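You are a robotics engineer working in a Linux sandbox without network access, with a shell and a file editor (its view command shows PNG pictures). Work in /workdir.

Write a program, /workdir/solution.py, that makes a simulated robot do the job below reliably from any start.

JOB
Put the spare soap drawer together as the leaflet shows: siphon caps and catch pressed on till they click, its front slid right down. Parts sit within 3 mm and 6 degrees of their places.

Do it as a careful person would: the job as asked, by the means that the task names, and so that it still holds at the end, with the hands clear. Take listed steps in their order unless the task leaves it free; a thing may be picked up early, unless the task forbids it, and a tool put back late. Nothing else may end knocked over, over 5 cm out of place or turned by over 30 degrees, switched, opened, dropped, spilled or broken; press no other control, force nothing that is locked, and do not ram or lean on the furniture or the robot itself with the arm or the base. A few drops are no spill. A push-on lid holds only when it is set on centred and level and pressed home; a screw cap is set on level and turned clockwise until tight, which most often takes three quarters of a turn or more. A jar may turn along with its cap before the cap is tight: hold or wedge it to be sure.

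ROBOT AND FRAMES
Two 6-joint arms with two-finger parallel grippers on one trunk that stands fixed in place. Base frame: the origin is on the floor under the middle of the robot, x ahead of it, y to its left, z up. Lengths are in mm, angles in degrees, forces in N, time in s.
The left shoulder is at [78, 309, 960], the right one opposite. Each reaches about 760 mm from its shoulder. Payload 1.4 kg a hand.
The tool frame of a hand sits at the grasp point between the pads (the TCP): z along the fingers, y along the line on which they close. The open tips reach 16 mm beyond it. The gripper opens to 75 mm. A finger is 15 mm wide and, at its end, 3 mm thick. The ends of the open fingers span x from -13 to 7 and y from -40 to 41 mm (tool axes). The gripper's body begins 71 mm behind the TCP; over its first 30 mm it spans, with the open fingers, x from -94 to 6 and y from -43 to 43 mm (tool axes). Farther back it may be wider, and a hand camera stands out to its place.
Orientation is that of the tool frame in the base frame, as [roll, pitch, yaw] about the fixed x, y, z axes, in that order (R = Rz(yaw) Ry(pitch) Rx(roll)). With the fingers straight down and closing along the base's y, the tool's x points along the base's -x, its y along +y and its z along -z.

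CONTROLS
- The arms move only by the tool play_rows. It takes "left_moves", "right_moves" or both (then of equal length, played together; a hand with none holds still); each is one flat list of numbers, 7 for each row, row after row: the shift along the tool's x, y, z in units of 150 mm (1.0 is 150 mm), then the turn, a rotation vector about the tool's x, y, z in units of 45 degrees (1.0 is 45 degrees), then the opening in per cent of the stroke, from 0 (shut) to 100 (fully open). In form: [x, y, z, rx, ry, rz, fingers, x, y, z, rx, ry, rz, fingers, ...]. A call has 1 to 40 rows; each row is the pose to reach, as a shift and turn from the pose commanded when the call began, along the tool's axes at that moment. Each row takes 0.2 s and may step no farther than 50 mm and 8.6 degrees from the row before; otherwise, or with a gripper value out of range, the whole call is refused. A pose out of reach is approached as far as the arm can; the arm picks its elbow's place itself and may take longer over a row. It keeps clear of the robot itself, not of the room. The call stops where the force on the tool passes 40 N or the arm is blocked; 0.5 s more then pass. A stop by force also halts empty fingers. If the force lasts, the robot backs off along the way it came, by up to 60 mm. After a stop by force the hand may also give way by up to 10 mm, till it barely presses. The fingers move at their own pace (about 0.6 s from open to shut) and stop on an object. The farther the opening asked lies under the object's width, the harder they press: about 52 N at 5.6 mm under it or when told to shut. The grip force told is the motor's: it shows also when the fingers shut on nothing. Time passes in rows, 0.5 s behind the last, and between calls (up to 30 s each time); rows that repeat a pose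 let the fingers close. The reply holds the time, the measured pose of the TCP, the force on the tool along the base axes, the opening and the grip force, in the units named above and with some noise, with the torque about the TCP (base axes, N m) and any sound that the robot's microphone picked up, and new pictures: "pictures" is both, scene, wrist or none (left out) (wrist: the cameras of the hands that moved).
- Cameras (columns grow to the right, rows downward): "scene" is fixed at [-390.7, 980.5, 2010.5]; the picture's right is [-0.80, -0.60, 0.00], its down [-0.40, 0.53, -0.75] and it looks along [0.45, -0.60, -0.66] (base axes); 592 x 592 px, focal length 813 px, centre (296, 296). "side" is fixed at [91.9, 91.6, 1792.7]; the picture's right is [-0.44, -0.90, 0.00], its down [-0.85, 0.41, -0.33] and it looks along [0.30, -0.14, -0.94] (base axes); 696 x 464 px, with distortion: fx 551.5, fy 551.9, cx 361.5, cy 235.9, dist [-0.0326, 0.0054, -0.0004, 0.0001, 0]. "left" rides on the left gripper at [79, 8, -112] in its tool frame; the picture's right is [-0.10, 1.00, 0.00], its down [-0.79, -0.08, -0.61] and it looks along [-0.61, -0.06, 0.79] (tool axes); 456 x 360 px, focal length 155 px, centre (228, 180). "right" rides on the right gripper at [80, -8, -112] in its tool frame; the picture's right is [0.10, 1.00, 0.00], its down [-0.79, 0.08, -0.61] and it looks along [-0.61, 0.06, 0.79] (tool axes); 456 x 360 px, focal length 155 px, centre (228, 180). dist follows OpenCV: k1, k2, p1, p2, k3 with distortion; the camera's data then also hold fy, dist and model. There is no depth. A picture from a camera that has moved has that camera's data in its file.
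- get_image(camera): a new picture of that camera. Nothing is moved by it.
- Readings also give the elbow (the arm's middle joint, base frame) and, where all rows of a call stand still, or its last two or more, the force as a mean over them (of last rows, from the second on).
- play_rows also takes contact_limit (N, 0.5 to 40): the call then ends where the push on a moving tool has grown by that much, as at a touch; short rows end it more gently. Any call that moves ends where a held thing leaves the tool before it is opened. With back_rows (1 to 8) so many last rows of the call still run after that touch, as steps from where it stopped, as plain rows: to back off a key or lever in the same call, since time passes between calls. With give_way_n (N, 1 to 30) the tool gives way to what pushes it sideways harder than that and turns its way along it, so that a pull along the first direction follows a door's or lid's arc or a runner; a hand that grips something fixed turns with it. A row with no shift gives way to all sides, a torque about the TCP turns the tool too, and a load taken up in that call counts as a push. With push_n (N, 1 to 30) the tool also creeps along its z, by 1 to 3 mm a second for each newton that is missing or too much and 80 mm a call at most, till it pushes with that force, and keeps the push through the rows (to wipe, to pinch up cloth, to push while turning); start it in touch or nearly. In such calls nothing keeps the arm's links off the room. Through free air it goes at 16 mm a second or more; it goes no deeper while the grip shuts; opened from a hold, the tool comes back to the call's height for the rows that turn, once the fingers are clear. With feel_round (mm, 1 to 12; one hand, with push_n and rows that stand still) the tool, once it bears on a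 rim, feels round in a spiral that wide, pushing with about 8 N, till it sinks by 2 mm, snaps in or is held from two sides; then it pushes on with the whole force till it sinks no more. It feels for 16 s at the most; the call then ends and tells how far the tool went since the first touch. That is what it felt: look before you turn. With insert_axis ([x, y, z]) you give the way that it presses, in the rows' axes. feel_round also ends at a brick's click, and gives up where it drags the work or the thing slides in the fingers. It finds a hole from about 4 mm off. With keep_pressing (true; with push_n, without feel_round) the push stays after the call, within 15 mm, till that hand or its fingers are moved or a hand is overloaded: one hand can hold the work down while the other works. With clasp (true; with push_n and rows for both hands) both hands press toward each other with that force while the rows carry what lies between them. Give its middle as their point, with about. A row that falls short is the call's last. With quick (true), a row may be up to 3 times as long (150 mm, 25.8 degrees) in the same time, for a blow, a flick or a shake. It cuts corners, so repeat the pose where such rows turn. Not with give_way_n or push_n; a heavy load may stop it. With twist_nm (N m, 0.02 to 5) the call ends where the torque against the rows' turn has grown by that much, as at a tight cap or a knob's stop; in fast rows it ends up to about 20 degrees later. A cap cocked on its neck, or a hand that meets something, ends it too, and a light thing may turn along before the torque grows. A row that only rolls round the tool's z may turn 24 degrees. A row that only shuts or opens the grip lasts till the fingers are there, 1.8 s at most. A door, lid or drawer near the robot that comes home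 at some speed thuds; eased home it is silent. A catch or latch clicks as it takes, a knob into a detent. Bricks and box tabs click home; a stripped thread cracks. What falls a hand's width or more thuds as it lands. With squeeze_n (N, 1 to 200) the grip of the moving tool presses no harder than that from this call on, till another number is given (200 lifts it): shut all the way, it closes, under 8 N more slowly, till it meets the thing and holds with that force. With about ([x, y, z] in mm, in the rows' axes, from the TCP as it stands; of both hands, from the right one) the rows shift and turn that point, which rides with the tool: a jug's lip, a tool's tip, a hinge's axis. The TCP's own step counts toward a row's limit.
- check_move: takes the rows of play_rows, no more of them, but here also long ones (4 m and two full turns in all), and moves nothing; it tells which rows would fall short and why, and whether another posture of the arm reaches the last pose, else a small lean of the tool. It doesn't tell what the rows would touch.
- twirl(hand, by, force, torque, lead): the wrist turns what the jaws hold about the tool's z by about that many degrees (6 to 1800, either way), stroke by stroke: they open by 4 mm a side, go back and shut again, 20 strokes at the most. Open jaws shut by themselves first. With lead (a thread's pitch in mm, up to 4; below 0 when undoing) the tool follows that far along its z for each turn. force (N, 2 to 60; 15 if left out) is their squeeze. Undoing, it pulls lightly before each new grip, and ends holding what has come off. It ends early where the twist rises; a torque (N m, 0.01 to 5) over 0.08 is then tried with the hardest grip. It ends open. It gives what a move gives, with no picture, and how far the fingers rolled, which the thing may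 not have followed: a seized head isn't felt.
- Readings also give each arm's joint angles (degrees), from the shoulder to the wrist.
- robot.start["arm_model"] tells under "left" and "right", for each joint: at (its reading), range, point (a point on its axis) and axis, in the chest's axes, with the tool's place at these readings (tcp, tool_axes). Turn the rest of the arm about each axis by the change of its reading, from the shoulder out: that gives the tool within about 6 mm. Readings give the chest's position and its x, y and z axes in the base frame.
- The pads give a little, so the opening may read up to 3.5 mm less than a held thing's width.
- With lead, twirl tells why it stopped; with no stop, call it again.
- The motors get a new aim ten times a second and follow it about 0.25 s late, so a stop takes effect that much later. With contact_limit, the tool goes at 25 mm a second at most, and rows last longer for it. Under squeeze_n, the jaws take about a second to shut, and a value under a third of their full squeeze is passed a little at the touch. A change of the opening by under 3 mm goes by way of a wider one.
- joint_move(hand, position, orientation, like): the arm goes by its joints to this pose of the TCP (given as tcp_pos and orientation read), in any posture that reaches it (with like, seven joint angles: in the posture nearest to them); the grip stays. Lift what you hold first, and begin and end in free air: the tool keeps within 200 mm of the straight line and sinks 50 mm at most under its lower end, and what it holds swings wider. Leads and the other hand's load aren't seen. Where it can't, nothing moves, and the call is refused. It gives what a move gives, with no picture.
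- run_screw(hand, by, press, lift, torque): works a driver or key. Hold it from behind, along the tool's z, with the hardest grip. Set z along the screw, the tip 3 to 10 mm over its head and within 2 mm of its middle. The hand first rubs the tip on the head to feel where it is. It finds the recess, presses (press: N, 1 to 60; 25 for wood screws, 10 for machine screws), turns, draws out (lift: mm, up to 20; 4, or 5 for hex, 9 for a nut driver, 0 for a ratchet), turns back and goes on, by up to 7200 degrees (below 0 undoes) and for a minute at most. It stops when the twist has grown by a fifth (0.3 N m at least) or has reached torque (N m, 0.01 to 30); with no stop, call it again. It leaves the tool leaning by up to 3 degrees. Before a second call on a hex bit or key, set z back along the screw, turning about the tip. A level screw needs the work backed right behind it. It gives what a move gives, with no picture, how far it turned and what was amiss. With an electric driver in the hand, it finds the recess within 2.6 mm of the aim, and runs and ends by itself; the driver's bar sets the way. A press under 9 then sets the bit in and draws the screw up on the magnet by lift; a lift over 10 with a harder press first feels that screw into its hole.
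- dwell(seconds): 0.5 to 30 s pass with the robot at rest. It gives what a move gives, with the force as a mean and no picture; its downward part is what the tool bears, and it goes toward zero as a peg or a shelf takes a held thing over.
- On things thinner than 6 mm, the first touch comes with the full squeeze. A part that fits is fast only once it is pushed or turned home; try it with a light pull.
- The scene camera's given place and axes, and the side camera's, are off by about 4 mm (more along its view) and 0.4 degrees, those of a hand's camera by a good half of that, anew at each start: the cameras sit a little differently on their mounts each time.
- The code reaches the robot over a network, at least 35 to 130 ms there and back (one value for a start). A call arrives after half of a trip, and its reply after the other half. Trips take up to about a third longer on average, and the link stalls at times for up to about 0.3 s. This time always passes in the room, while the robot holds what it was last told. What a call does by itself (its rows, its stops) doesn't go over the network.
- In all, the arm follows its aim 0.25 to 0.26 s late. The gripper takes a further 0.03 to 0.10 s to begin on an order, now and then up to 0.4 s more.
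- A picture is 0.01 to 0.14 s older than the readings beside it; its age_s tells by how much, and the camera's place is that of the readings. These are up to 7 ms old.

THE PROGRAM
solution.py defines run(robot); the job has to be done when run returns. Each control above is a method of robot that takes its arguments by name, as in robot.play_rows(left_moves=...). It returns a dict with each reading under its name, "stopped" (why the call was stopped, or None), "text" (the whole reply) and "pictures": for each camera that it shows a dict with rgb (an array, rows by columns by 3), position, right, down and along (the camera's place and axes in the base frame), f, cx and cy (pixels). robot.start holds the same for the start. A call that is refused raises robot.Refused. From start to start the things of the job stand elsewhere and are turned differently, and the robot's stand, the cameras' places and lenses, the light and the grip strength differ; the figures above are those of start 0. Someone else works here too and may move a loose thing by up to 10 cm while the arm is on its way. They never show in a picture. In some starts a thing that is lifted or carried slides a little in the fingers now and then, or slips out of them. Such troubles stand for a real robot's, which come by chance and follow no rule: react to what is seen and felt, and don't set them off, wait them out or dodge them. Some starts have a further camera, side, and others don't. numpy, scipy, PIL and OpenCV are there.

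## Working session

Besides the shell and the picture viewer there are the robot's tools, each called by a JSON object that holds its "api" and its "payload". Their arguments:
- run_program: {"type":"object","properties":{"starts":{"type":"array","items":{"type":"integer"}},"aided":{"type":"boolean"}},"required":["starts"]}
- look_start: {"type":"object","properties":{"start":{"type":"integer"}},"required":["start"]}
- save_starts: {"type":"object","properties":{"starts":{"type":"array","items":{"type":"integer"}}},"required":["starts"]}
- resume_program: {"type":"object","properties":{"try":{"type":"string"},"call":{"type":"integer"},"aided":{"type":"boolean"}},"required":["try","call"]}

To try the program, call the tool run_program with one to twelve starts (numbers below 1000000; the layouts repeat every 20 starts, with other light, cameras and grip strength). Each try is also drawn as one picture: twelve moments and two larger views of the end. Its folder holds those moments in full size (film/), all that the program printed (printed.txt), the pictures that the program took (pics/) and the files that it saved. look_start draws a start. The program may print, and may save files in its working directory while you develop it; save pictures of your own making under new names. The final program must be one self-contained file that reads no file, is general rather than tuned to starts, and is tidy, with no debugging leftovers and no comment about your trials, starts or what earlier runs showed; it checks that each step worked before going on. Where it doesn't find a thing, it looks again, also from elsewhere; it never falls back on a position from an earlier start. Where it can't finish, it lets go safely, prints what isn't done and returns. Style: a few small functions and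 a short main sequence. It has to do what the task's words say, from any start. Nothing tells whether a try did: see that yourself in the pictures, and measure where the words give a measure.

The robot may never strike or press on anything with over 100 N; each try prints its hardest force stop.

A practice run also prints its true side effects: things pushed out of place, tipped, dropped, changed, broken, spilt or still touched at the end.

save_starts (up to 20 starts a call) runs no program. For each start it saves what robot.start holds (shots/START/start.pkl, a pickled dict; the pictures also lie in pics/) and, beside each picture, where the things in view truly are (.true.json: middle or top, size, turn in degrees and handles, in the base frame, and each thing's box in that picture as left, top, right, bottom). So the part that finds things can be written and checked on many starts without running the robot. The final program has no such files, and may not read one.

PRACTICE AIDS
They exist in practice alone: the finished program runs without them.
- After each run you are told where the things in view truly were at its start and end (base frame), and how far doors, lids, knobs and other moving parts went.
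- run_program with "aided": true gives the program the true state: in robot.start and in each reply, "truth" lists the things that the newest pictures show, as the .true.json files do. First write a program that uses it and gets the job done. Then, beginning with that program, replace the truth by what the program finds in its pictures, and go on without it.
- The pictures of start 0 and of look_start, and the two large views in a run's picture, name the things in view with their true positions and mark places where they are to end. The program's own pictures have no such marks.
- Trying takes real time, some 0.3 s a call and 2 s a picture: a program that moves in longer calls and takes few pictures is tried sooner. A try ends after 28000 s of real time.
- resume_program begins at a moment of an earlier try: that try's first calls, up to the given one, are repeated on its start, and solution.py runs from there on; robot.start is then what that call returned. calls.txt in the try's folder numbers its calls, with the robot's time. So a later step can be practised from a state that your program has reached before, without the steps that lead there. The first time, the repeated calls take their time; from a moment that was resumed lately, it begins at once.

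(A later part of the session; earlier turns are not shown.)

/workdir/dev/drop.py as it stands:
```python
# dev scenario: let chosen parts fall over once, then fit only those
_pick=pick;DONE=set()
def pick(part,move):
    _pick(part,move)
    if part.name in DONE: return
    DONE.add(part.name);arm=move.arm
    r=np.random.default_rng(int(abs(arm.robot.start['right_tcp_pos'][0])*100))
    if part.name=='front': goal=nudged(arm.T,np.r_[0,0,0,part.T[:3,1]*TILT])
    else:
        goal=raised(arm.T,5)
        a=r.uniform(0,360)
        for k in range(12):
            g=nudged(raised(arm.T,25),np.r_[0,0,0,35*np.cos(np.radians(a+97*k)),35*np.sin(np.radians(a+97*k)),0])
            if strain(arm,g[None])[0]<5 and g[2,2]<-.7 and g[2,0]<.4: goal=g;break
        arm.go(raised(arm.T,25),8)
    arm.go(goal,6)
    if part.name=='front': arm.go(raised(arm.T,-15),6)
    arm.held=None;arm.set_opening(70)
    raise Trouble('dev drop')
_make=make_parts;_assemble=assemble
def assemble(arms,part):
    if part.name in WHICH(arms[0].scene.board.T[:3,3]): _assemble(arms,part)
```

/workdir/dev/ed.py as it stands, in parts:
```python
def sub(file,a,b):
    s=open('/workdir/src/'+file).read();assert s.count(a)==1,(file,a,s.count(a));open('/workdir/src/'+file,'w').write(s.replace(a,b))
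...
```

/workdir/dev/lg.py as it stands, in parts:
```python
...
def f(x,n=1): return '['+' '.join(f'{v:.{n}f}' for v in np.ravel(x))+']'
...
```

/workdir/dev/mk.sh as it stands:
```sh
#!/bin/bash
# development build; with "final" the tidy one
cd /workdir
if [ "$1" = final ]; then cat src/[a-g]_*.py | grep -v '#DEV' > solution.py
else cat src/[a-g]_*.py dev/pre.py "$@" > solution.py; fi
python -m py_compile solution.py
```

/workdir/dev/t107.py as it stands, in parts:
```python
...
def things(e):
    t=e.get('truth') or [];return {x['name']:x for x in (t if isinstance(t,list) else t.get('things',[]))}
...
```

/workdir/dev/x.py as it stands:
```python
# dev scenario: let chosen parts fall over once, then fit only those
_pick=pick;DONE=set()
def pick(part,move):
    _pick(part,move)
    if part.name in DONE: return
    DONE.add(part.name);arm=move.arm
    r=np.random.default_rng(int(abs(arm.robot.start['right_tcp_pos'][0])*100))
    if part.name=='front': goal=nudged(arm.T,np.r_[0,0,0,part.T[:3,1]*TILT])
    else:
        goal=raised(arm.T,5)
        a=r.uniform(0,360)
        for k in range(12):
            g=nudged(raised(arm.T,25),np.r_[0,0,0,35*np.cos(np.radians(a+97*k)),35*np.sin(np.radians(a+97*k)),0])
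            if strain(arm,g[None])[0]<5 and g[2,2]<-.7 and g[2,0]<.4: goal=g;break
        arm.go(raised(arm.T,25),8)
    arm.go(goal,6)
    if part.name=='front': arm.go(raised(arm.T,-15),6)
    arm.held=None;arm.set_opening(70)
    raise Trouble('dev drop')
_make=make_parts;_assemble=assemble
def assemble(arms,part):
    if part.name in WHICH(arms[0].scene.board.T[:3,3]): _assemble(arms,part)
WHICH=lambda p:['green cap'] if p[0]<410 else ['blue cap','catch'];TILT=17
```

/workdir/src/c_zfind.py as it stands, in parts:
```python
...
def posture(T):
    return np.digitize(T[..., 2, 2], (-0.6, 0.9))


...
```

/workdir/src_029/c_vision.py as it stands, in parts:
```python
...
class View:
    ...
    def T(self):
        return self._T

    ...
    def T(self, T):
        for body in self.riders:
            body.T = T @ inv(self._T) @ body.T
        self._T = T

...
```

```bash
cd /workdir/dev; python - <<'E'
from ed import *
sub('c_zfind.py','np.digitize(T[..., 2, 2], (-0.6, 0.9))','np.digitize(T[..., 2, 2], (-0.6, 0.6))')
E
time python t109.py
```

```text
989 {'name': 'release catch', 'centre': [435.0, 103.0, 739.0], 'size': [41.0, 18.0, 18.0], 'yaw': 85.0, 'tilt': 90, 'foot_top_z': [729.0, 748.0]}
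    [472.3 51.2 786.4] [-0.00 -0.00 1.00] -> [468.2 59.1 781.9] [0.00 0.03 1.00] [0.46] [-6.0] 0.05
    [432.5 99.0 732.5] [0.00 0.02 1.00] -> [434.1 99.7 731.1] [-0.00 0.02 1.00] [0.45] [-10.0] 0.88
    [432.1 100.2 735.0] [-0.04 0.09 1.00] -> [433.5 98.7 733.9] [-0.03 0.10 0.99] [0.56] [18.0] 0.83
    [436.0 96.1 721.5] [0.00 0.04 1.00] -> [437.1 97.6 724.2] [0.00 0.03 1.00] [0.43] [-11.5] 0.88
    [434.1 97.7 728.6] [-0.02 0.02 1.00] -> [435.4 99.1 728.8] [-0.02 0.02 1.00] [0.67] [41.5] 0.83
    [430.2 102.5 737.1] [0.02 -0.07 1.00] -> [432.5 101.1 733.9] [0.04 -0.05 1.00] [0.59] [27.0] 0.83
    [422.4 103.0 747.6] [0.99 -0.14 0.04] -> [422.4 102.7 748.7] [0.97 -0.22 0.08] [0.60] [24.0] 0.98
    [424.8 100.3 741.0] [0.99 -0.12 0.05] -> [424.5 100.7 741.3] [0.99 -0.10 0.05] [0.82] [69.0] 1.00
    [440.7 97.0 745.6] [-0.96 0.29 -0.00] -> [440.7 98.3 743.9] [-0.95 0.30 0.02] [0.59] [21.0] 0.94
    [441.3 96.6 742.9] [-0.95 0.30 0.08] -> [441.4 98.0 741.3] [-0.95 0.30 0.08] [0.43] [-12.0] 0.89
    [444.0 95.6 740.2] [-0.79 0.44 0.42] -> [445.2 94.8 740.6] [-0.80 0.44 0.41] [0.44] [-13.0] 0.83
    [442.2 95.3 741.7] [-0.95 0.31 -0.01] -> [441.8 96.1 740.3] [-0.92 0.38 0.01] [0.50] [2.5] 0.88
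    [433.7 100.4 750.4] [0.02 -0.08 -1.00] -> [433.4 101.0 749.1] [0.01 -0.09 -1.00] [0.57] [17.5] 0.85
    [435.0 98.2 744.5] [0.08 -0.10 -0.99] -> [434.8 98.9 744.9] [0.09 -0.09 -0.99] [0.59] [11.5] 0.96
    [439.2 94.0 739.9] [-0.03 0.02 -1.00] -> [436.9 97.7 740.5] [-0.02 0.02 -1.00] [0.51] [3.5] 0.99
  best 0.821256038647343 [0.99 -0.10 0.05]
    [424.5 100.7 741.3] [0.99 -0.10 0.05] -> [424.4 100.9 741.6] [0.99 -0.10 0.05] [0.83] [72.5] 1.00
  best 0.8301886792452831 [0.99 -0.10 0.05]
    [426.9 122.8 738.7] [0.99 -0.10 0.05] -> [427.1 123.5 738.4] [1.00 -0.09 0.04] [0.54] [10.0] 0.65
  best 0.5223880597014925 [1.00 -0.09 0.04]
1011 {'name': 'release catch', 'centre': [435.0, 103.0, 739.0], 'size': [41.0, 18.0, 18.0], 'yaw': 85.0, 'tilt': 90, 'foot_top_z': [729.0, 748.0]}
    [472.3 51.3 786.4] [-0.00 -0.00 1.00] -> [467.1 59.3 782.2] [-0.00 0.02 1.00] [0.48] [-1.0] 0.05
    [433.2 98.3 732.1] [0.00 0.08 1.00] -> [433.8 99.1 731.4] [-0.00 0.06 1.00] [0.48] [-3.0] 0.90
    [432.2 96.4 729.7] [0.05 0.06 1.00] -> [434.0 98.6 729.4] [0.06 0.08 1.00] [0.56] [15.5] 0.82
    [435.7 96.4 723.3] [0.01 0.02 1.00] -> [436.1 97.8 726.5] [0.01 0.02 1.00] [0.49] [1.0] 0.90
    [436.0 96.2 721.3] [-0.00 -0.02 1.00] -> [437.5 97.4 722.1] [0.01 -0.00 1.00] [0.48] [-2.0] 0.82
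    [423.7 101.0 742.6] [0.99 -0.14 0.00] -> [424.0 100.8 741.8] [0.99 -0.11 0.02] [0.79] [64.5] 0.99
    [426.1 98.8 736.9] [0.99 -0.15 0.03] -> [425.5 99.5 737.7] [0.99 -0.13 0.04] [0.79] [52.0] 0.99
    [441.7 95.8 740.8] [-0.96 0.27 0.07] -> [441.4 96.6 740.7] [-0.96 0.27 0.06] [0.54] [10.5] 0.95
    [441.3 95.7 742.3] [-0.92 0.39 0.07] -> [441.6 97.2 740.9] [-0.91 0.41 0.08] [0.47] [-5.0] 0.94
    [440.8 96.3 740.1] [-0.82 0.39 0.42] -> [445.1 94.7 741.7] [-0.80 0.42 0.42] [0.46] [-7.5] 0.82
    [441.7 95.5 743.2] [-0.92 0.38 0.09] -> [441.7 96.6 740.7] [-0.90 0.43 0.09] [0.42] [-15.0] 0.85
    [433.3 99.4 748.6] [0.01 -0.10 -1.00] -> [433.6 100.8 748.5] [0.00 -0.10 -1.00] [0.54] [8.5] 0.85
    [430.9 100.7 756.7] [0.04 -0.06 -1.00] -> [430.9 102.1 755.7] [0.02 -0.05 -1.00] [0.53] [10.0] 0.84
    [431.9 101.5 754.3] [-0.12 -0.18 -0.98] -> [432.5 101.5 752.5] [-0.10 -0.16 -0.98] [0.48] [-2.5] 0.84
    [425.0 102.6 754.8] [0.56 -0.38 -0.73] -> [431.1 103.7 755.3] [0.57 -0.39 -0.73] [0.37] [-21.0] 0.76
    [436.1 95.9 740.7] [0.03 -0.09 -1.00] -> [435.9 98.1 742.5] [0.03 -0.10 -0.99] [0.57] [8.5] 1.00
    [440.7 121.6 752.5] [0.17 -0.02 -0.99] -> [441.6 121.4 752.9] [0.16 -0.03 -0.99] [0.42] [-14.0] 0.80
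  best 0.7924528301886793 [0.99 -0.11 0.02]
    [424.0 100.7 741.7] [0.99 -0.11 0.02] -> [424.3 100.4 741.2] [0.99 -0.10 0.03] [0.82] [70.0] 0.99
  best 0.8246445497630331 [0.99 -0.10 0.03]
    [426.5 122.9 740.0] [0.99 -0.11 0.02] -> [426.9 123.2 738.7] [1.00 -0.08 0.01] [0.51] [4.5] 0.64
  best 0.5223880597014925 [1.00 -0.08 0.01]
1411 {'name': 'release catch', 'centre': [442.0, 123.0, 739.0], 'size': [41.0, 18.0, 18.0], 'yaw': 64.0, 'tilt': 90, 'foot_top_z': [729.0, 748.0]}
    [468.2 61.2 786.4] [-0.00 -0.00 1.00] -> [471.2 59.8 788.1] [-0.01 0.02 1.00] [0.50] [2.5] 0.05
    [435.4 118.4 732.0] [-0.05 0.06 1.00] -> [437.0 118.4 730.5] [-0.05 0.05 1.00] [0.46] [-7.0] 0.95
    [436.9 117.0 728.0] [0.04 0.07 1.00] -> [437.7 117.7 728.0] [0.03 0.05 1.00] [0.52] [6.5] 0.96
    [436.3 118.5 732.6] [-0.12 -0.02 0.99] -> [438.5 119.7 730.2] [-0.10 -0.01 0.99] [0.56] [15.0] 0.83
    [443.2 114.7 742.4] [-0.86 0.51 -0.06] -> [443.9 116.5 742.3] [-0.86 0.50 -0.05] [0.56] [13.5] 0.90
    [444.0 114.4 739.6] [-0.82 0.57 -0.01] -> [443.8 114.5 739.4] [-0.82 0.57 0.01] [0.47] [-3.5] 0.98
    [426.5 125.4 743.6] [0.87 -0.49 -0.01] -> [427.7 125.1 742.4] [0.89 -0.46 0.03] [0.82] [69.0] 0.97
    [442.9 114.0 740.4] [-0.78 0.62 0.02] -> [443.3 114.3 739.5] [-0.77 0.64 0.03] [0.51] [4.0] 0.90
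    [447.2 113.4 731.0] [-0.89 0.46 -0.03] -> [446.7 114.0 732.4] [-0.88 0.47 -0.02] [0.31] [-29.0] 0.91
    [429.4 121.1 738.9] [0.87 -0.33 0.37] -> [430.7 122.0 738.0] [0.85 -0.38 0.38] [0.78] [54.0] 1.00
    [434.2 120.8 749.4] [0.13 -0.22 -0.97] -> [436.0 120.6 748.8] [0.13 -0.23 -0.97] [0.57] [12.0] 0.93
    [432.8 122.3 748.4] [0.52 -0.44 -0.73] -> [435.3 121.6 748.6] [0.54 -0.42 -0.73] [0.45] [-6.0] 0.96
    [434.7 118.6 752.7] [0.11 0.05 -0.99] -> [434.4 120.5 752.2] [0.11 0.07 -0.99] [0.49] [0.5] 0.89
    [435.4 118.5 754.3] [-0.09 -0.12 -0.99] -> [434.9 121.4 753.6] [-0.06 -0.11 -0.99] [0.50] [2.5] 0.87
    [438.0 117.3 747.1] [-0.01 -0.02 -1.00] -> [437.0 119.3 746.5] [-0.01 -0.02 -1.00] [0.49] [1.5] 0.85
    [431.6 120.5 750.4] [0.63 -0.22 -0.74] -> [435.1 120.2 750.3] [0.64 -0.26 -0.72] [0.51] [4.0] 0.92
  best 0.8067632850241546 [0.89 -0.45 0.03]
    [427.7 125.1 742.4] [0.89 -0.45 0.03] -> [427.7 124.8 741.9] [0.89 -0.45 0.03] [0.83] [69.5] 0.98
  best 0.8252427184466019 [0.89 -0.45 0.03]
    [437.8 145.0 740.4] [0.89 -0.45 0.03] -> [442.2 142.9 740.4] [0.89 -0.46 0.04] [0.50] [3.0] 0.73
  best 0.5024154589371981 [0.89 -0.46 0.04]
real	1m23.132s
user	1m16.394s
sys	0m6.468s
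```

```bash
cd /workdir/dev; time python t50.py 2,4,13 2>&1 | tail -30; cd /workdir; (tail -3 dev/drop.py; echo "WHICH=lambda p:['catch']") > dev/x.py; dev/mk.sh dev/x.py; tail -8 solution.py
```

```text
2 cover r4 w5 z[0.2 0.1 -1.0] cam[224 -15 851] | catch r6 tips2 | front r5 >[-28 -409] 31
4 cover l7 w5 z[0.1 -0.3 -0.9] cam[287 376 831] | catch r7 tips2 15
13 cover l4 w5 z[0.0 -0.1 -1.0] cam[470 379 848] >[-148 68] | cover r4 | flap l8 | catch r12 tips9 >[-149 -28] | catch l4 tips-8 75
        r=k.pop('reply');e.update(stopped=r['stopped'],text=' '.join(l for l in r['text'].split('\n') if not _re.match(r'(left_|right_|chest|t:|truth)',l))[:500])
    if 'part' in k: k['pT']=k['part'].T;k['part']=k['part'].name
    e.update(k);LOG.append(e)
def dump(): pickle.dump(LOG,open('log.pkl','wb'))
_make=make_parts;_assemble=assemble
def assemble(arms,part):
    if part.name in WHICH(arms[0].scene.board.T[:3,3]): _assemble(arms,part)
WHICH=lambda p:['catch']
real	2m11.563s
user	2m10.913s
sys	0m0.494s
```

{"api": "run_program", "payload": {"starts": [6102,6113,6100,6101,6103,6105,6107,6109,6111,6115,6117,6119], "aided": true}}

```text
start 6102: the program ran to its end; ended at 815 s after 278 calls; force stops 0; side effects: none; picture: runs/030_start6102/film.png
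truly, at the start (base frame, mm): softener cover middle [262.0, 68.0, 741.0], turned 81.0 degrees; liquid flap middle [435.0, 120.0, 767.0], turned -90.0 degrees; lint comb middle [435.0, 195.0, 767.0], turned -90.0 degrees; drawer front middle [383.0, -377.0, 769.0], turned 98.0 degrees; blue siphon cap middle [455.0, -280.0, 764.0], turned -90.0 degrees; green siphon cap middle [390.0, -280.0, 764.0], turned -90.0 degrees; release catch middle [317.0, -280.0, 739.0], turned 144.0 degrees; spare soap drawer middle [385.0, -72.0, 762.0], turned -90.0 degrees; dark work board middle [385.0, -80.0, 734.0], turned -90.0 degrees; drawer leaflet middle [658.0, -27.0, 853.0], turned -88.0 degrees
truly, at the end (base frame, mm): softener cover middle [262.0, 68.0, 741.0], turned 81.0 degrees; liquid flap middle [435.0, 120.0, 767.0], turned -90.0 degrees; lint comb middle [435.0, 195.0, 767.0], turned -90.0 degrees; drawer front middle [383.0, -377.0, 769.0], turned 98.0 degrees; blue siphon cap middle [455.0, -280.0, 764.0], turned -90.0 degrees; green siphon cap middle [390.0, -280.0, 764.0], turned -90.0 degrees; release catch middle [337.0, -341.0, 739.0], turned -179.0 degrees; spare soap drawer middle [385.0, -72.0, 762.0], turned -90.0 degrees; dark work board middle [385.0, -80.0, 734.0], turned -90.0 degrees
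Stopped: the catch would not go into its place. Not fitted: green cap, blue cap, cover, comb, flap, catch, front

start 6113: the program ran to its end; ended at 290 s after 148 calls; force stops 0; side effects: none; picture: runs/030_start6113/film.png
truly, at the start (base frame, mm): softener cover middle [522.0, 287.0, 740.0], turned 122.0 degrees; liquid flap middle [485.0, 120.0, 767.0], turned -90.0 degrees; lint comb middle [485.0, 195.0, 767.0], turned -90.0 degrees; drawer front middle [435.0, -364.0, 769.0], turned -90.0 degrees; blue siphon cap middle [505.0, -280.0, 764.0], turned -90.0 degrees; green siphon cap middle [440.0, -280.0, 764.0], turned -90.0 degrees; release catch middle [389.0, -288.0, 739.0], turned 29.0 degrees
truly, at the end (base frame, mm): softener cover middle [522.0, 287.0, 740.0], turned 122.0 degrees; liquid flap middle [485.0, 120.0, 767.0], turned -90.0 degrees; lint comb middle [485.0, 195.0, 767.0], turned -90.0 degrees; drawer front middle [435.0, -364.0, 769.0], turned -90.0 degrees; blue siphon cap middle [505.0, -280.0, 764.0], turned -90.0 degrees; green siphon cap middle [440.0, -280.0, 764.0], turned -90.0 degrees; release catch middle [471.0, 33.0, 794.0], turned -91.0 degrees

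start 6100: the program ran to its end; ended at 279 s after 141 calls; force stops 0; side effects: none; picture: runs/030_start6100/film.png
truly, at the start (base frame, mm): softener cover middle [441.0, 189.0, 751.0], turned -112.0 degrees; liquid flap middle [535.0, 120.0, 767.0], turned -90.0 degrees; lint comb middle [535.0, 195.0, 767.0], turned -90.0 degrees; drawer front middle [478.0, -385.0, 769.0], turned 46.0 degrees; blue siphon cap middle [534.0, -294.0, 764.0], turned 83.0 degrees; green siphon cap middle [490.0, -280.0, 764.0], turned -90.0 degrees; release catch middle [415.0, -287.0, 739.0], turned -90.0 degrees
truly, at the end (base frame, mm): softener cover middle [441.0, 189.0, 751.0], turned -112.0 degrees; liquid flap middle [535.0, 120.0, 767.0], turned -90.0 degrees; lint comb middle [535.0, 195.0, 767.0], turned -90.0 degrees; drawer front middle [478.0, -385.0, 769.0], turned 46.0 degrees; blue siphon cap middle [534.0, -294.0, 764.0], turned 83.0 degrees; green siphon cap middle [490.0, -280.0, 764.0], turned -90.0 degrees; release catch middle [522.0, 33.0, 794.0], turned -89.0 degrees

start 6101: the program ran to its end; ended at 179 s after 80 calls; force stops 0; side effects: none; picture: runs/030_start6101/film.png
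truly, at the start (base frame, mm): softener cover middle [267.0, 222.0, 743.0], turned 70.0 degrees; liquid flap middle [435.0, 120.0, 767.0], turned -90.0 degrees; lint comb middle [435.0, 195.0, 767.0], turned -90.0 degrees; drawer front middle [385.0, -364.0, 769.0], turned -90.0 degrees; blue siphon cap middle [455.0, -280.0, 764.0], turned -90.0 degrees; green siphon cap middle [390.0, -280.0, 764.0], turned -90.0 degrees; release catch middle [344.0, -295.0, 739.0], turned 113.0 degrees; spare soap drawer middle [385.0, -72.0, 762.0], turned -90.0 degrees; dark work board middle [385.0, -80.0, 734.0], turned -90.0 degrees; drawer leaflet middle [628.0, -117.0, 853.0], turned -92.0 degrees
truly, at the end (base frame, mm): softener cover middle [267.0, 222.0, 743.0], turned 70.0 degrees; liquid flap middle [435.0, 120.0, 767.0], turned -90.0 degrees; lint comb middle [435.0, 195.0, 767.0], turned -90.0 degrees; drawer front middle [385.0, -364.0, 769.0], turned -90.0 degrees; blue siphon cap middle [455.0, -280.0, 764.0], turned -90.0 degrees; green siphon cap middle [390.0, -280.0, 764.0], turned -90.0 degrees; spare soap drawer middle [385.0, -72.0, 762.0], turned -90.0 degrees; dark work board middle [385.0, -80.0, 734.0], turned -90.0 degrees

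start 6103: the program ran to its end; ended at 176 s after 76 calls; force stops 0; side effects: none; picture: runs/030_start6103/film.png
truly, at the start (base frame, mm): softener cover middle [234.0, 383.0, 744.0], turned -128.0 degrees; liquid flap middle [385.0, 270.0, 767.0], turned -90.0 degrees; lint comb middle [385.0, 345.0, 767.0], turned -90.0 degrees; drawer front middle [348.0, -230.0, 769.0], turned -55.0 degrees; blue siphon cap middle [405.0, -130.0, 764.0], turned -90.0 degrees; green siphon cap middle [340.0, -130.0, 764.0], turned -90.0 degrees; release catch middle [273.0, -117.0, 739.0], turned -84.0 degrees; spare soap drawer middle [335.0, 79.0, 762.0], turned -90.0 degrees; dark work board middle [335.0, 70.0, 734.0], turned -90.0 degrees; drawer leaflet middle [608.0, 159.0, 853.0], turned -95.0 degrees
truly, at the end (base frame, mm): softener cover middle [234.0, 383.0, 744.0], turned -128.0 degrees; liquid flap middle [385.0, 270.0, 767.0], turned -90.0 degrees; lint comb middle [385.0, 345.0, 767.0], turned -90.0 degrees; drawer front middle [349.0, -230.0, 769.0], turned -55.0 degrees; blue siphon cap middle [405.0, -130.0, 764.0], turned -90.0 degrees; green siphon cap middle [340.0, -130.0, 764.0], turned -90.0 degrees; release catch middle [372.0, 183.0, 794.0], turned -91.0 degrees; spare soap drawer middle [335.0, 79.0, 762.0], turned -90.0 degrees; dark work board middle [335.0, 70.0, 734.0], turned -90.0 degrees

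start 6105: the program ran to its end; ended at 180 s after 82 calls; force stops 0; side effects: none; picture: runs/030_start6105/film.png
truly, at the start (base frame, mm): softener cover middle [504.0, 384.0, 734.0], turned 163.0 degrees; liquid flap middle [485.0, 220.0, 767.0], turned -90.0 degrees; lint comb middle [485.0, 295.0, 767.0], turned -90.0 degrees; drawer front middle [435.0, -264.0, 769.0], turned -90.0 degrees; blue siphon cap middle [488.0, -200.0, 764.0], turned -48.0 degrees; green siphon cap middle [440.0, -180.0, 764.0], turned -90.0 degrees; release catch middle [365.0, -187.0, 739.0], turned -90.0 degrees
truly, at the end (base frame, mm): softener cover middle [504.0, 384.0, 734.0], turned 163.0 degrees; liquid flap middle [485.0, 220.0, 767.0], turned -90.0 degrees; lint comb middle [485.0, 295.0, 767.0], turned -90.0 degrees; drawer front middle [435.0, -264.0, 769.0], turned -90.0 degrees; blue siphon cap middle [488.0, -200.0, 764.0], turned -48.0 degrees; green siphon cap middle [440.0, -180.0, 764.0], turned -90.0 degrees; release catch middle [472.0, 133.0, 794.0], turned -91.0 degrees

start 6107: the program ran to its end; ended at 180 s after 85 calls; force stops 0; side effects: none; picture: runs/030_start6107/film.png
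truly, at the start (base frame, mm): softener cover middle [468.0, 407.0, 741.0], turned 165.0 degrees; liquid flap middle [435.0, 270.0, 767.0], turned -90.0 degrees; lint comb middle [435.0, 345.0, 767.0], turned -90.0 degrees; drawer front middle [392.0, -230.0, 769.0], turned -147.0 degrees; blue siphon cap middle [455.0, -130.0, 764.0], turned -90.0 degrees; green siphon cap middle [390.0, -130.0, 764.0], turned -90.0 degrees; release catch middle [315.0, -136.0, 739.0], turned -90.0 degrees; spare soap drawer middle [385.0, 79.0, 762.0], turned -90.0 degrees; dark work board middle [385.0, 70.0, 734.0], turned -90.0 degrees
truly, at the end (base frame, mm): softener cover middle [468.0, 407.0, 741.0], turned 165.0 degrees; liquid flap middle [435.0, 270.0, 767.0], turned -90.0 degrees; lint comb middle [435.0, 345.0, 767.0], turned -90.0 degrees; drawer front middle [392.0, -230.0, 769.0], turned -147.0 degrees; blue siphon cap middle [455.0, -130.0, 764.0], turned -90.0 degrees; green siphon cap middle [390.0, -130.0, 764.0], turned -90.0 degrees; release catch middle [421.0, 183.0, 794.0], turned -95.0 degrees; spare soap drawer middle [385.0, 79.0, 762.0], turned -90.0 degrees; dark work board middle [385.0, 70.0, 734.0], turned -90.0 degrees

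start 6109: the program ran to its end; ended at 186 s after 88 calls; force stops 0; side effects: none; picture: runs/030_start6109/film.png
truly, at the start (base frame, mm): softener cover middle [352.0, 304.0, 742.0], turned 100.0 degrees; liquid flap middle [435.0, 170.0, 767.0], turned -90.0 degrees; lint comb middle [435.0, 245.0, 767.0], turned -90.0 degrees; drawer front middle [385.0, -314.0, 769.0], turned -90.0 degrees; blue siphon cap middle [455.0, -230.0, 764.0], turned -90.0 degrees; green siphon cap middle [390.0, -230.0, 764.0], turned -90.0 degrees; release catch middle [308.0, -252.0, 739.0], turned -107.0 degrees; spare soap drawer middle [385.0, -21.0, 762.0], turned -90.0 degrees; dark work board middle [385.0, -30.0, 734.0], turned -90.0 degrees; drawer leaflet middle [626.0, -58.0, 853.0], turned -90.0 degrees
truly, at the end (base frame, mm): softener cover middle [352.0, 304.0, 742.0], turned 100.0 degrees; liquid flap middle [435.0, 170.0, 767.0], turned -90.0 degrees; lint comb middle [435.0, 245.0, 767.0], turned -90.0 degrees; drawer front middle [385.0, -314.0, 769.0], turned -90.0 degrees; blue siphon cap middle [455.0, -230.0, 764.0], turned -90.0 degrees; green siphon cap middle [390.0, -230.0, 764.0], turned -90.0 degrees; release catch middle [422.0, 83.0, 794.0], turned -89.0 degrees

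start 6111: the program ran to its end; ended at 325 s after 145 calls; force stops 0; side effects: none; picture: runs/030_start6111/film.png
truly, at the start (base frame, mm): softener cover middle [270.0, 316.0, 747.0], turned -74.0 degrees; liquid flap middle [385.0, 220.0, 767.0], turned -90.0 degrees; lint comb middle [385.0, 295.0, 767.0], turned -90.0 degrees; drawer front middle [342.0, -264.0, 769.0], turned 96.0 degrees; blue siphon cap middle [405.0, -180.0, 764.0], turned -90.0 degrees; green siphon cap middle [340.0, -180.0, 764.0], turned -90.0 degrees; release catch middle [278.0, -176.0, 739.0], turned 171.0 degrees; spare soap drawer middle [335.0, 28.0, 762.0], turned -90.0 degrees; dark work board middle [335.0, 20.0, 734.0], turned -90.0 degrees; drawer leaflet middle [597.0, -96.0, 853.0], turned -95.0 degrees
truly, at the end (base frame, mm): softener cover middle [270.0, 316.0, 747.0], turned -74.0 degrees; liquid flap middle [385.0, 220.0, 767.0], turned -90.0 degrees; lint comb middle [385.0, 295.0, 767.0], turned -90.0 degrees; drawer front middle [342.0, -264.0, 769.0], turned 96.0 degrees; blue siphon cap middle [405.0, -180.0, 764.0], turned -90.0 degrees; green siphon cap middle [340.0, -180.0, 764.0], turned -90.0 degrees; release catch middle [372.0, 132.0, 794.0], turned -90.0 degrees

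start 6115: the program ran to its end; ended at 175 s after 80 calls; force stops 0; side effects: none; picture: runs/030_start6115/film.png
truly, at the start (base frame, mm): softener cover middle [285.0, 340.0, 751.0], turned -77.0 degrees; liquid flap middle [385.0, 270.0, 767.0], turned -90.0 degrees; lint comb middle [385.0, 345.0, 767.0], turned -90.0 degrees; drawer front middle [346.0, -240.0, 769.0], turned 84.0 degrees; blue siphon cap middle [405.0, -130.0, 764.0], turned -90.0 degrees; green siphon cap middle [359.0, -113.0, 764.0], turned 154.0 degrees; release catch middle [265.0, -137.0, 739.0], turned -90.0 degrees; spare soap drawer middle [335.0, 78.0, 762.0], turned -90.0 degrees; dark work board middle [335.0, 70.0, 734.0], turned -90.0 degrees; drawer leaflet middle [615.0, 113.0, 853.0], turned -102.0 degrees
truly, at the end (base frame, mm): softener cover middle [285.0, 340.0, 751.0], turned -77.0 degrees; liquid flap middle [385.0, 270.0, 767.0], turned -90.0 degrees; lint comb middle [385.0, 345.0, 767.0], turned -90.0 degrees; drawer front middle [346.0, -240.0, 769.0], turned 84.0 degrees; blue siphon cap middle [405.0, -130.0, 764.0], turned -90.0 degrees; green siphon cap middle [359.0, -113.0, 764.0], turned 154.0 degrees; release catch middle [371.0, 183.0, 794.0], turned -96.0 degrees; spare soap drawer middle [335.0, 79.0, 762.0], turned -90.0 degrees; dark work board middle [335.0, 70.0, 734.0], turned -90.0 degrees

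start 6117: the program ran to its end; ended at 180 s after 82 calls; force stops 0; side effects: none; picture: runs/030_start6117/film.png
truly, at the start (base frame, mm): softener cover middle [344.0, 293.0, 750.0], turned -99.0 degrees; liquid flap middle [435.0, 220.0, 767.0], turned -90.0 degrees; lint comb middle [435.0, 295.0, 767.0], turned -90.0 degrees; drawer front middle [385.0, -264.0, 769.0], turned -90.0 degrees; blue siphon cap middle [455.0, -180.0, 764.0], turned -90.0 degrees; green siphon cap middle [363.0, -174.0, 764.0], turned 23.0 degrees; release catch middle [315.0, -187.0, 739.0], turned -90.0 degrees
truly, at the end (base frame, mm): softener cover middle [344.0, 293.0, 750.0], turned -99.0 degrees; liquid flap middle [435.0, 220.0, 767.0], turned -90.0 degrees; lint comb middle [435.0, 295.0, 767.0], turned -90.0 degrees; drawer front middle [385.0, -264.0, 769.0], turned -90.0 degrees; blue siphon cap middle [455.0, -180.0, 764.0], turned -90.0 degrees; green siphon cap middle [363.0, -174.0, 764.0], turned 24.0 degrees; release catch middle [422.0, 133.0, 794.0], turned -88.0 degrees

start 6119: the program ran to its end; ended at 272 s after 125 calls; force stops 0; side effects: none; picture: runs/030_start6119/film.png
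truly, at the start (base frame, mm): softener cover middle [282.0, 140.0, 750.0], turned -121.0 degrees; liquid flap middle [435.0, 120.0, 767.0], turned -90.0 degrees; lint comb middle [435.0, 195.0, 767.0], turned -90.0 degrees; drawer front middle [402.0, -378.0, 769.0], turned -58.0 degrees; blue siphon cap middle [455.0, -280.0, 764.0], turned -90.0 degrees; green siphon cap middle [390.0, -280.0, 764.0], turned -90.0 degrees; release catch middle [352.0, -262.0, 739.0], turned 108.0 degrees; spare soap drawer middle [385.0, -72.0, 762.0], turned -90.0 degrees; dark work board middle [385.0, -80.0, 734.0], turned -90.0 degrees; drawer leaflet middle [656.0, -23.0, 853.0], turned -96.0 degrees
truly, at the end (base frame, mm): softener cover middle [282.0, 140.0, 750.0], turned -121.0 degrees; liquid flap middle [435.0, 120.0, 767.0], turned -90.0 degrees; lint comb middle [435.0, 195.0, 767.0], turned -90.0 degrees; drawer front middle [402.0, -378.0, 769.0], turned -58.0 degrees; blue siphon cap middle [455.0, -280.0, 764.0], turned -90.0 degrees; green siphon cap middle [390.0, -280.0, 764.0], turned -90.0 degrees; release catch middle [421.0, 33.0, 794.0], turned -91.0 degrees; spare soap drawer middle [385.0, -71.0, 762.0], turned -90.0 degrees; dark work board middle [385.0, -80.0, 734.0], turned -90.0 degrees
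truly, parts that move: brown mailer right inner wall turns from 90 (shut) to 0 (open) degrees: 0 at the start, 0 to 0 on the way, 0 at the end
```

```bash
cd /workdir/dev; python lg.py 30 6102,6113,6100,6111,6119,6101 2>&1 | cut -c1-220 | head -120; python t107.py 30 catch 2>&1 | tail -40
```

```text
== start 6102 t 809 cpu 559
 <2 board 0.84> F10green:0.78 F11blue :0.83 F13catch:0.87 F14front:0.92 F23cover:0.98t13
#26 catch r6: r30:0.00 TROUBLE31 it is not where it was F45catch:0.92
#48 catch r20 STOP: r52:0.00 TROUBLE53 it is not where it was F67catch:0.90
#70 catch r23 STOP: r74:0.00 TROUBLE75 it is not where it was F89catch:0.94
#92 catch r26 STOP: r96:0.00 TROUBLE97 it is not where it was F111catch:0.93
#114 catch r29 STOP: r118:0.00 TROUBLE119 it is not where it was F133catch:0.86
#136 catch r32 STOP: r140:0.00 TROUBLE141 it is not where it was F155catch:0.87
#158 catch r35 STOP: r162:0.00 TROUBLE163 it is not where it was F177catch:0.90
#180 catch r38 STOP: r184:0.00 TROUBLE185 it is not where it was F199catch:0.92
#202 catch r41 STOP: r206:0.00 TROUBLE207 it is not where it was
== start 6113 t 290 cpu 105
 <2 board 0.78> F10green:0.77 F11blue :0.79 F13catch:0.89 F14front:0.83 F23cover:0.97t5
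#26 catch r12 STOP: <51 ground 0.7 F4>
#82 catch r7: <108 ground 2.7 F4> s152:0.5*
== start 6100 t 279 cpu 89
 <2 board 0.84> F10green:0.79 F11blue :0.82 F13catch:0.85 F14front:0.86 F23cover:0.96t7
#26 catch r4 STOP: <49 ground 1.1 F7>
#82 catch l6: <108 ground 2.9 F5> r137:0.53 s153:0.0*
== start 6111 t 325 cpu 123
 <3 board 0.82> F11green:0.77 F12blue :0.88 F14catch:0.95 F15front:0.87 F24cover:0.95t7
#27 catch r8 STOP: <47 ground 2.2 F5>
#78 catch r7: r82:0.00 TROUBLE83 it is not where it was F97catch:0.85
#100 catch r7: <121 ground 2.1 F6> s165:-1.0*
== start 6119 t 272 cpu 101
 <2 board 0.79> F10green:0.82 F11blue :0.76 F13catch:0.85 F14front:0.82 F23cover:0.97t16
#26 catch r13 STOP: <47 ground 4.0 F5> P61[0.2 0.4 -5.8]
#79 catch r4: <102 ground 2.8 F5> s143:0.1*
== start 6101 t 178 cpu 69
 <3 board 0.85> F11green:0.65 F12blue :0.84 F14catch:0.90 F15front:0.83 F24cover:0.91t11
#27 catch r9: <49 ground 1.7 F6> s93:0.4*
30 6100 64 1 g off [-0.3 -0.3 -0.0] slip [0.7 0.5 0.2] wide [1.0 0.4 0.8] [0.85 0.85] err [1.4 -0.4 -0.1] tilt 1 0 -> ('plan', 0, None)
30 6100 122 1 g off [0.6 2.1 -0.0] slip [-0.3 0.0 -0.1] wide [-0.4 -0.0 -0.6] [0.69 0.68] err [-0.1 0.0 1.5] tilt 0 0 -> ('stop', 0, True)
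30 6100 136 2 g off [0.6 2.1 -0.0] slip [-0.2 0.4 0.4] wide [-0.1 0.4 1.2] [0.53 0.53] err [0.7 0.7 1.9] tilt 0 1 -> ('stop', 0, True)
30 6101 65 1 g off [2.3 6.2 0.1] slip [-1.0 0.4 -0.0] wide [-2.2 0.9 -1.6] [0.82 0.82] err [1.4 -0.0 0.9] tilt 2 1 -> ('stop', 0, True)
30 6101 78 2 g off [2.3 6.2 0.1] slip [-0.9 0.2 -0.1] wide [1.6 0.4 3.8] [0.84 0.83] err [1.3 -0.6 0.9] tilt 1 0 -> ('stop', 0, True)
30 6103 64 1 g off [-0.5 -0.1 -0.1] slip [-1.1 -0.0 0.1] wide [-2.4 -0.3 -3.5] [0.53 0.52] err [1.1 -0.3 0.8] tilt 1 1 -> ('stop', 0, True)
30 6103 77 2 g off [-0.5 -0.1 -0.1] slip [-1.1 0.3 0.4] wide [-0.8 0.1 1.2] [0.58 0.60] err [1.3 0.2 0.3] tilt 1 0 -> ('stop', 0, True)
30 6105 68 1 g off [0.7 -0.6 0.3] slip [-0.8 -0.1 -0.2] wide [-0.8 -0.0 -0.7] [0.75 0.77] err [0.9 0.2 1.2] tilt 0 0 -> ('stop', 0, True)
30 6105 80 2 g off [0.7 -0.6 0.3] slip [-1.2 0.4 -0.0] wide [-1.3 0.3 -1.3] [0.78 0.77] err [1.1 -0.3 0.7] tilt 0 0 -> ('stop', 0, True)
30 6107 70 1 g off [1.1 1.5 0.1] slip [-0.6 -0.1 -0.2] wide [-0.8 0.1 -0.5] [0.81 0.78] err [-0.7 1.1 1.5] tilt 1 0 -> ('stop', 2, True)
30 6107 83 2 P off [1.1 1.5 0.1] slip [-1.3 -0.4 -4.0] wide [-1.3 -0.4 -4.0] [0.68 0.80] err [-0.1 1.2 3.3] tilt 1 4 -> ('stop', 2, True)
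30 6109 67 1 g off [1.3 2.2 0.0] slip [2.0 -0.5 -0.2] wide [0.2 -0.1 -2.7] [0.75 0.73] err [-1.6 0.3 0.1] tilt 1 0 -> ('stop', 0, True)
30 6109 80 2 g off [1.3 2.2 0.0] slip [-1.2 0.3 -0.2] wide [-0.1 0.8 1.9] [0.87 0.81] err [1.2 0.1 0.5] tilt 1 0 -> ('stop', 0, True)
30 6111 60 1 g off [-0.4 0.2 -0.0] slip [-0.6 0.2 0.3] wide [0.8 -0.3 3.2] [0.86 0.86] err [0.6 -1.0 2.4] tilt 1 0 -> ('plan', 0, None)
30 6111 139 1 g off [0.8 0.8 0.2] slip [1.3 -0.3 0.0] wide [2.6 -0.5 2.0] [0.81 0.80] err [0.8 -0.2 0.7] tilt 1 1 -> ('stop', -1, True)
30 6111 155 2 g off [0.8 0.8 0.2] slip [1.0 -0.0 -0.1] wide [2.9 -0.3 2.7] [0.88 0.79] err [1.0 -0.4 1.0] tilt 0 0 -> ('stop', -1, True)
30 6113 64 1 g off [1.8 6.8 0.0] slip [-1.7 -0.0 -0.1] wide [-1.7 -0.1 -0.2] [0.68 0.67] err [1.2 -0.7 1.2] tilt 1 1 -> ('plan', 0, None)
30 6113 125 1 g off [1.3 1.6 0.1] slip [-0.0 -0.2 -0.0] wide [0.7 -0.3 1.1] [0.82 0.81] err [0.3 -0.8 1.1] tilt 1 1 -> ('stop', 1, True)
30 6113 135 2 g off [1.3 1.6 0.1] slip [-0.0 -0.2 0.0] wide [3.4 -0.5 4.9] [0.77 0.79] err [0.4 -0.1 1.3] tilt 0 0 -> ('stop', 1, True)
30 6115 65 1 g off [0.4 0.6 -0.0] slip [-0.6 0.0 0.0] wide [-2.6 -0.5 -5.7] [0.66 0.60] err [1.0 0.4 0.0] tilt 1 1 -> ('stop', 0, True)
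30 6115 82 2 g off [0.4 0.6 -0.0] slip [-0.6 0.1 0.0] wide [-0.7 0.1 0.0] [0.72 0.73] err [1.3 1.3 0.4] tilt 1 0 -> ('stop', 0, True)
30 6117 68 1 g off [0.1 1.8 -0.1] slip [-1.0 0.1 -0.2] wide [-1.2 0.3 -0.6] [0.72 0.74] err [0.6 -0.3 0.9] tilt 0 0 -> ('stop', 0, True)
30 6117 83 2 g off [0.1 1.8 -0.1] slip [-1.1 0.1 -0.3] wide [-1.4 0.5 -0.7] [0.72 0.74] err [1.4 0.2 0.4] tilt 1 0 -> ('stop', 0, True)
30 6119 61 1 P off [-1.0 8.9 -0.0] slip [0.2 0.4 -5.8] wide [0.2 0.4 -5.8] [0.53 0.72] err [-1.6 -0.1 5.5] tilt 1 6 -> ('plan', 0, None)
30 6119 118 1 g off [-0.1 0.1 0.1] slip [0.8 0.1 -0.0] wide [0.1 0.4 -1.0] [0.73 0.83] err [-0.3 -1.3 0.9] tilt 0 0 -> ('stop', 0, True)
30 6119 129 2 g off [-0.1 0.1 0.1] slip [0.8 -0.1 -0.1] wide [0.1 0.0 -1.3] [0.85 0.83] err [0.3 -0.5 1.0] tilt 0 0 -> ('stop', 0, True)
```

```bash
cd /workdir/dev; python vw.py 30 1 456 3 6102:30r,6102:45r,6102:52r,6102:74r,6102:96r,6102:118r 2>&1 | tail -3; python - <<'E'
from vw import *
from lg import f
from t107 import things
L=log(30,6102)
for i,e in enumerate(L):
    if e['kind'] in('find',) and e['part']=='catch': print(i,f(e['pT'][:3,3]),f(e['pT'][:3,2],2),f(e['pT'][:3,0],2),things(e).get('release catch'))
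    if e['kind']=='refit': print('   refit',i,f(e['pT'][:3,3]) if e['pT'] is not None else None,e['shares'])
E
```

```text
    s,ii=x.split(':');L=log(run,s)
    ^^^^
ValueError: too many values to unpack (expected 2)
13 [325.4 -283.5 730.0] [0.00 -0.00 1.00] [-0.79 0.61 0.00] {'name': 'release catch', 'centre': [317.0, -280.0, 739.0], 'size': [41.0, 18.0, 18.0], 'yaw': 144.0, 'tilt': 0, 'foot_top_z': [730.0, 748.0]}
   refit 30 [324.1 -283.3 730.0] [0]
45 [348.4 -337.5 730.3] [0.00 0.00 1.00] [-1.00 -0.01 0.00] {'name': 'release catch', 'centre': [337.0, -341.0, 739.0], 'size': [41.0, 18.0, 18.0], 'yaw': -179.0, 'tilt': 0, 'foot_top_z': [730.0, 748.0]}
   refit 52 [348.4 -337.5 730.3] [0]
67 [348.4 -337.5 730.2] [0.00 0.00 1.00] [-1.00 -0.01 0.00] {'name': 'release catch', 'centre': [337.0, -341.0, 739.0], 'size': [41.0, 18.0, 18.0], 'yaw': -179.0, 'tilt': 0, 'foot_top_z': [730.0, 748.0]}
   refit 74 [348.4 -337.5 730.2] [0]
89 [348.4 -337.4 730.3] [0.00 -0.00 1.00] [-1.00 -0.01 0.00] {'name': 'release catch', 'centre': [337.0, -341.0, 739.0], 'size': [41.0, 18.0, 18.0], 'yaw': -179.0, 'tilt': 0, 'foot_top_z': [730.0, 748.0]}
   refit 96 [348.4 -337.4 730.3] [0]
111 [348.4 -337.5 730.2] [0.00 0.00 1.00] [-1.00 -0.01 0.00] {'name': 'release catch', 'centre': [337.0, -341.0, 739.0], 'size': [41.0, 18.0, 18.0], 'yaw': -179.0, 'tilt': 0, 'foot_top_z': [730.0, 748.0]}
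   refit 118 [348.4 -337.5 730.2] [0]
133 [348.5 -337.5 730.3] [0.00 -0.00 1.00] [-1.00 -0.01 0.00] {'name': 'release catch', 'centre': [337.0, -341.0, 739.0], 'size': [41.0, 18.0, 18.0], 'yaw': -179.0, 'tilt': 0, 'foot_top_z': [730.0, 748.0]}
   refit 140 [348.5 -337.5 730.3] [0]
155 [348.5 -337.3 730.3] [0.00 -0.00 1.00] [-1.00 -0.01 0.00] {'name': 'release catch', 'centre': [337.0, -341.0, 739.0], 'size': [41.0, 18.0, 18.0], 'yaw': -179.0, 'tilt': 0, 'foot_top_z': [730.0, 748.0]}
   refit 162 [348.5 -337.3 730.3] [0]
177 [348.5 -337.3 730.3] [0.00 -0.00 1.00] [-1.00 -0.01 0.00] {'name': 'release catch', 'centre': [337.0, -341.0, 739.0], 'size': [41.0, 18.0, 18.0], 'yaw': -179.0, 'tilt': 0, 'foot_top_z': [730.0, 748.0]}
   refit 184 [348.5 -337.3 730.3] [0]
199 [348.5 -337.4 730.3] [0.00 -0.00 1.00] [-1.00 -0.01 0.00] {'name': 'release catch', 'centre': [337.0, -341.0, 739.0], 'size': [41.0, 18.0, 18.0], 'yaw': -179.0, 'tilt': 0, 'foot_top_z': [730.0, 748.0]}
   refit 206 [348.5 -337.4 730.3] [0]
```

View /workdir/v/a.png

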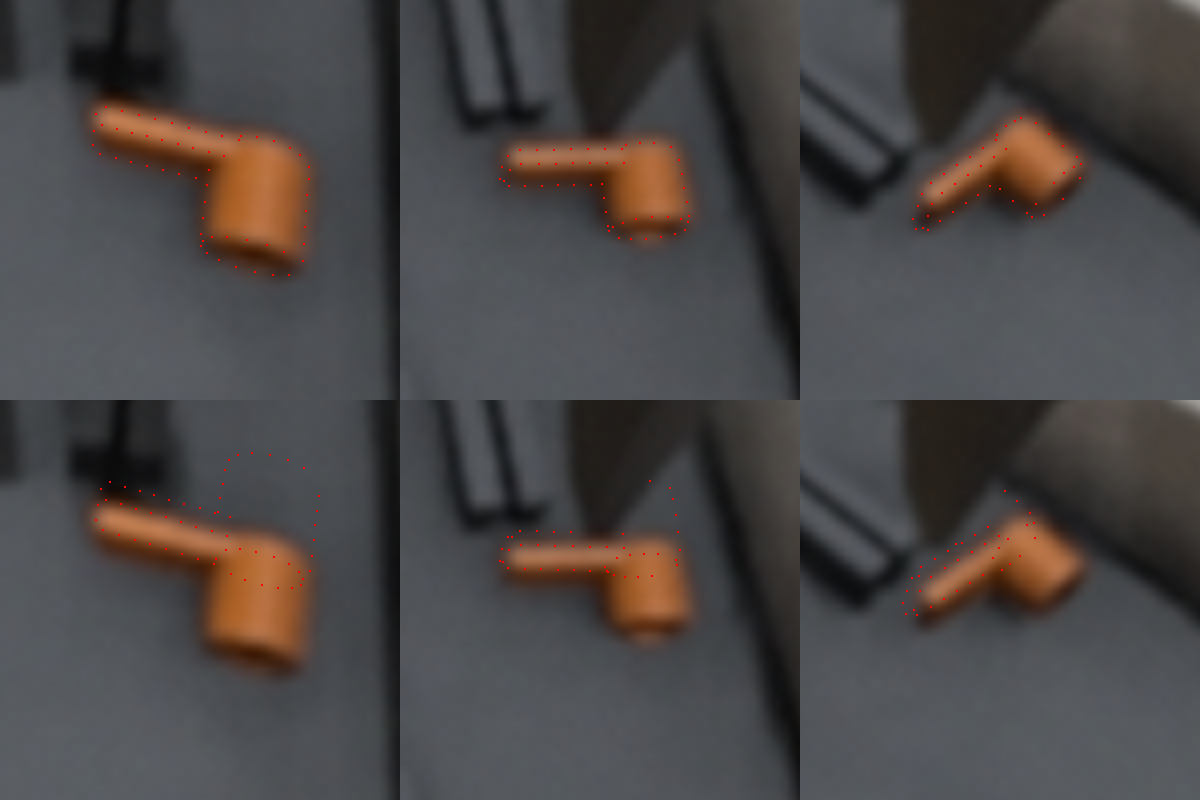

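```bash
cd /workdir/dev; sed -n 1,60p vw.py; python vw.py 30 1 456 3 6102:30r,45r,52r,74r,96r,118r 2>&1 | tail -3
```

```text
from h import *
PARTS={p.name:p for p in make_parts()};BS,DS=board_solids(),drawer_solids()
RINGS=True
def mkview(L,i):
    """view of log entry i (look or refit) with its scene"""
    e=L[i];j=i
    while L[j]['kind']!='look': j-=1
    a=L[j];sc=[];v=View(dict(rgb=e['rgb'],f=e['f'],cx=e['centre'][0],cy=e['centre'][1]),e['cam'],sc);v.named={}
    P=e["poses"];P=P[:10]+P[11:] if len(P)>12 and P[10][0]==3 and P[11][0]==4 else P;P=P[:9]+P[10:12] if len(P)>11 and P[9][0]==1 else P[:11];poses=[p for p in P if p[1] is not None];n=len(poses)
    for k,(name,T) in enumerate(poses):
        S=BS if k==0 else DS if k==1 else finger_solids(a['width'],1 if a['side']=='right' else -1) if k==n-2 else palm_solids(a["width"]) if k==n-1 else PARTS[name].solids
        sc.append(Body(S,T));v.named[name]=sc[-1]
    if RINGS: sc.insert(-2,Body(stand_solids(),sc[0].T))
    v.a=a;v.e=e
    return v
def crop(L,i,k=4,size=110,raw=False):
    v=mkview(L,i);e=L[i];b=v.named.get(e.get('part') or v.a['held'])
    if size>=360: im=draw(v,[] if raw else [v.scene[0],v.scene[1]]+v.scene[2:-2],k,gamma=.8)
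    else:
        c=v.project(apply(b.T,b.corners).mean(0)) if b else v.project(v.a['T'][:3,3]);im=draw(v,[] if raw else ([b] if b else [])+[v.scene[1]],k,(c[0],c[1],size,size),gamma=.8)
    cv2.putText(im,str(i),(3,14),0,.5,(255,255,0));return im
if __name__=='__main__':
    a=sys.argv[1:];run=int(a[0]);k,size,n=int(a[1]),int(a[2]),int(a[3]);ims=[]
    for x in a[4:]:
        s,ii=x.split(':');L=log(run,s)
        for i in ii.split(','): ims.append(crop(L,int(i.rstrip('r')),k,size,i.endswith('r')))
    save('a.png',grid(ims,n))
```

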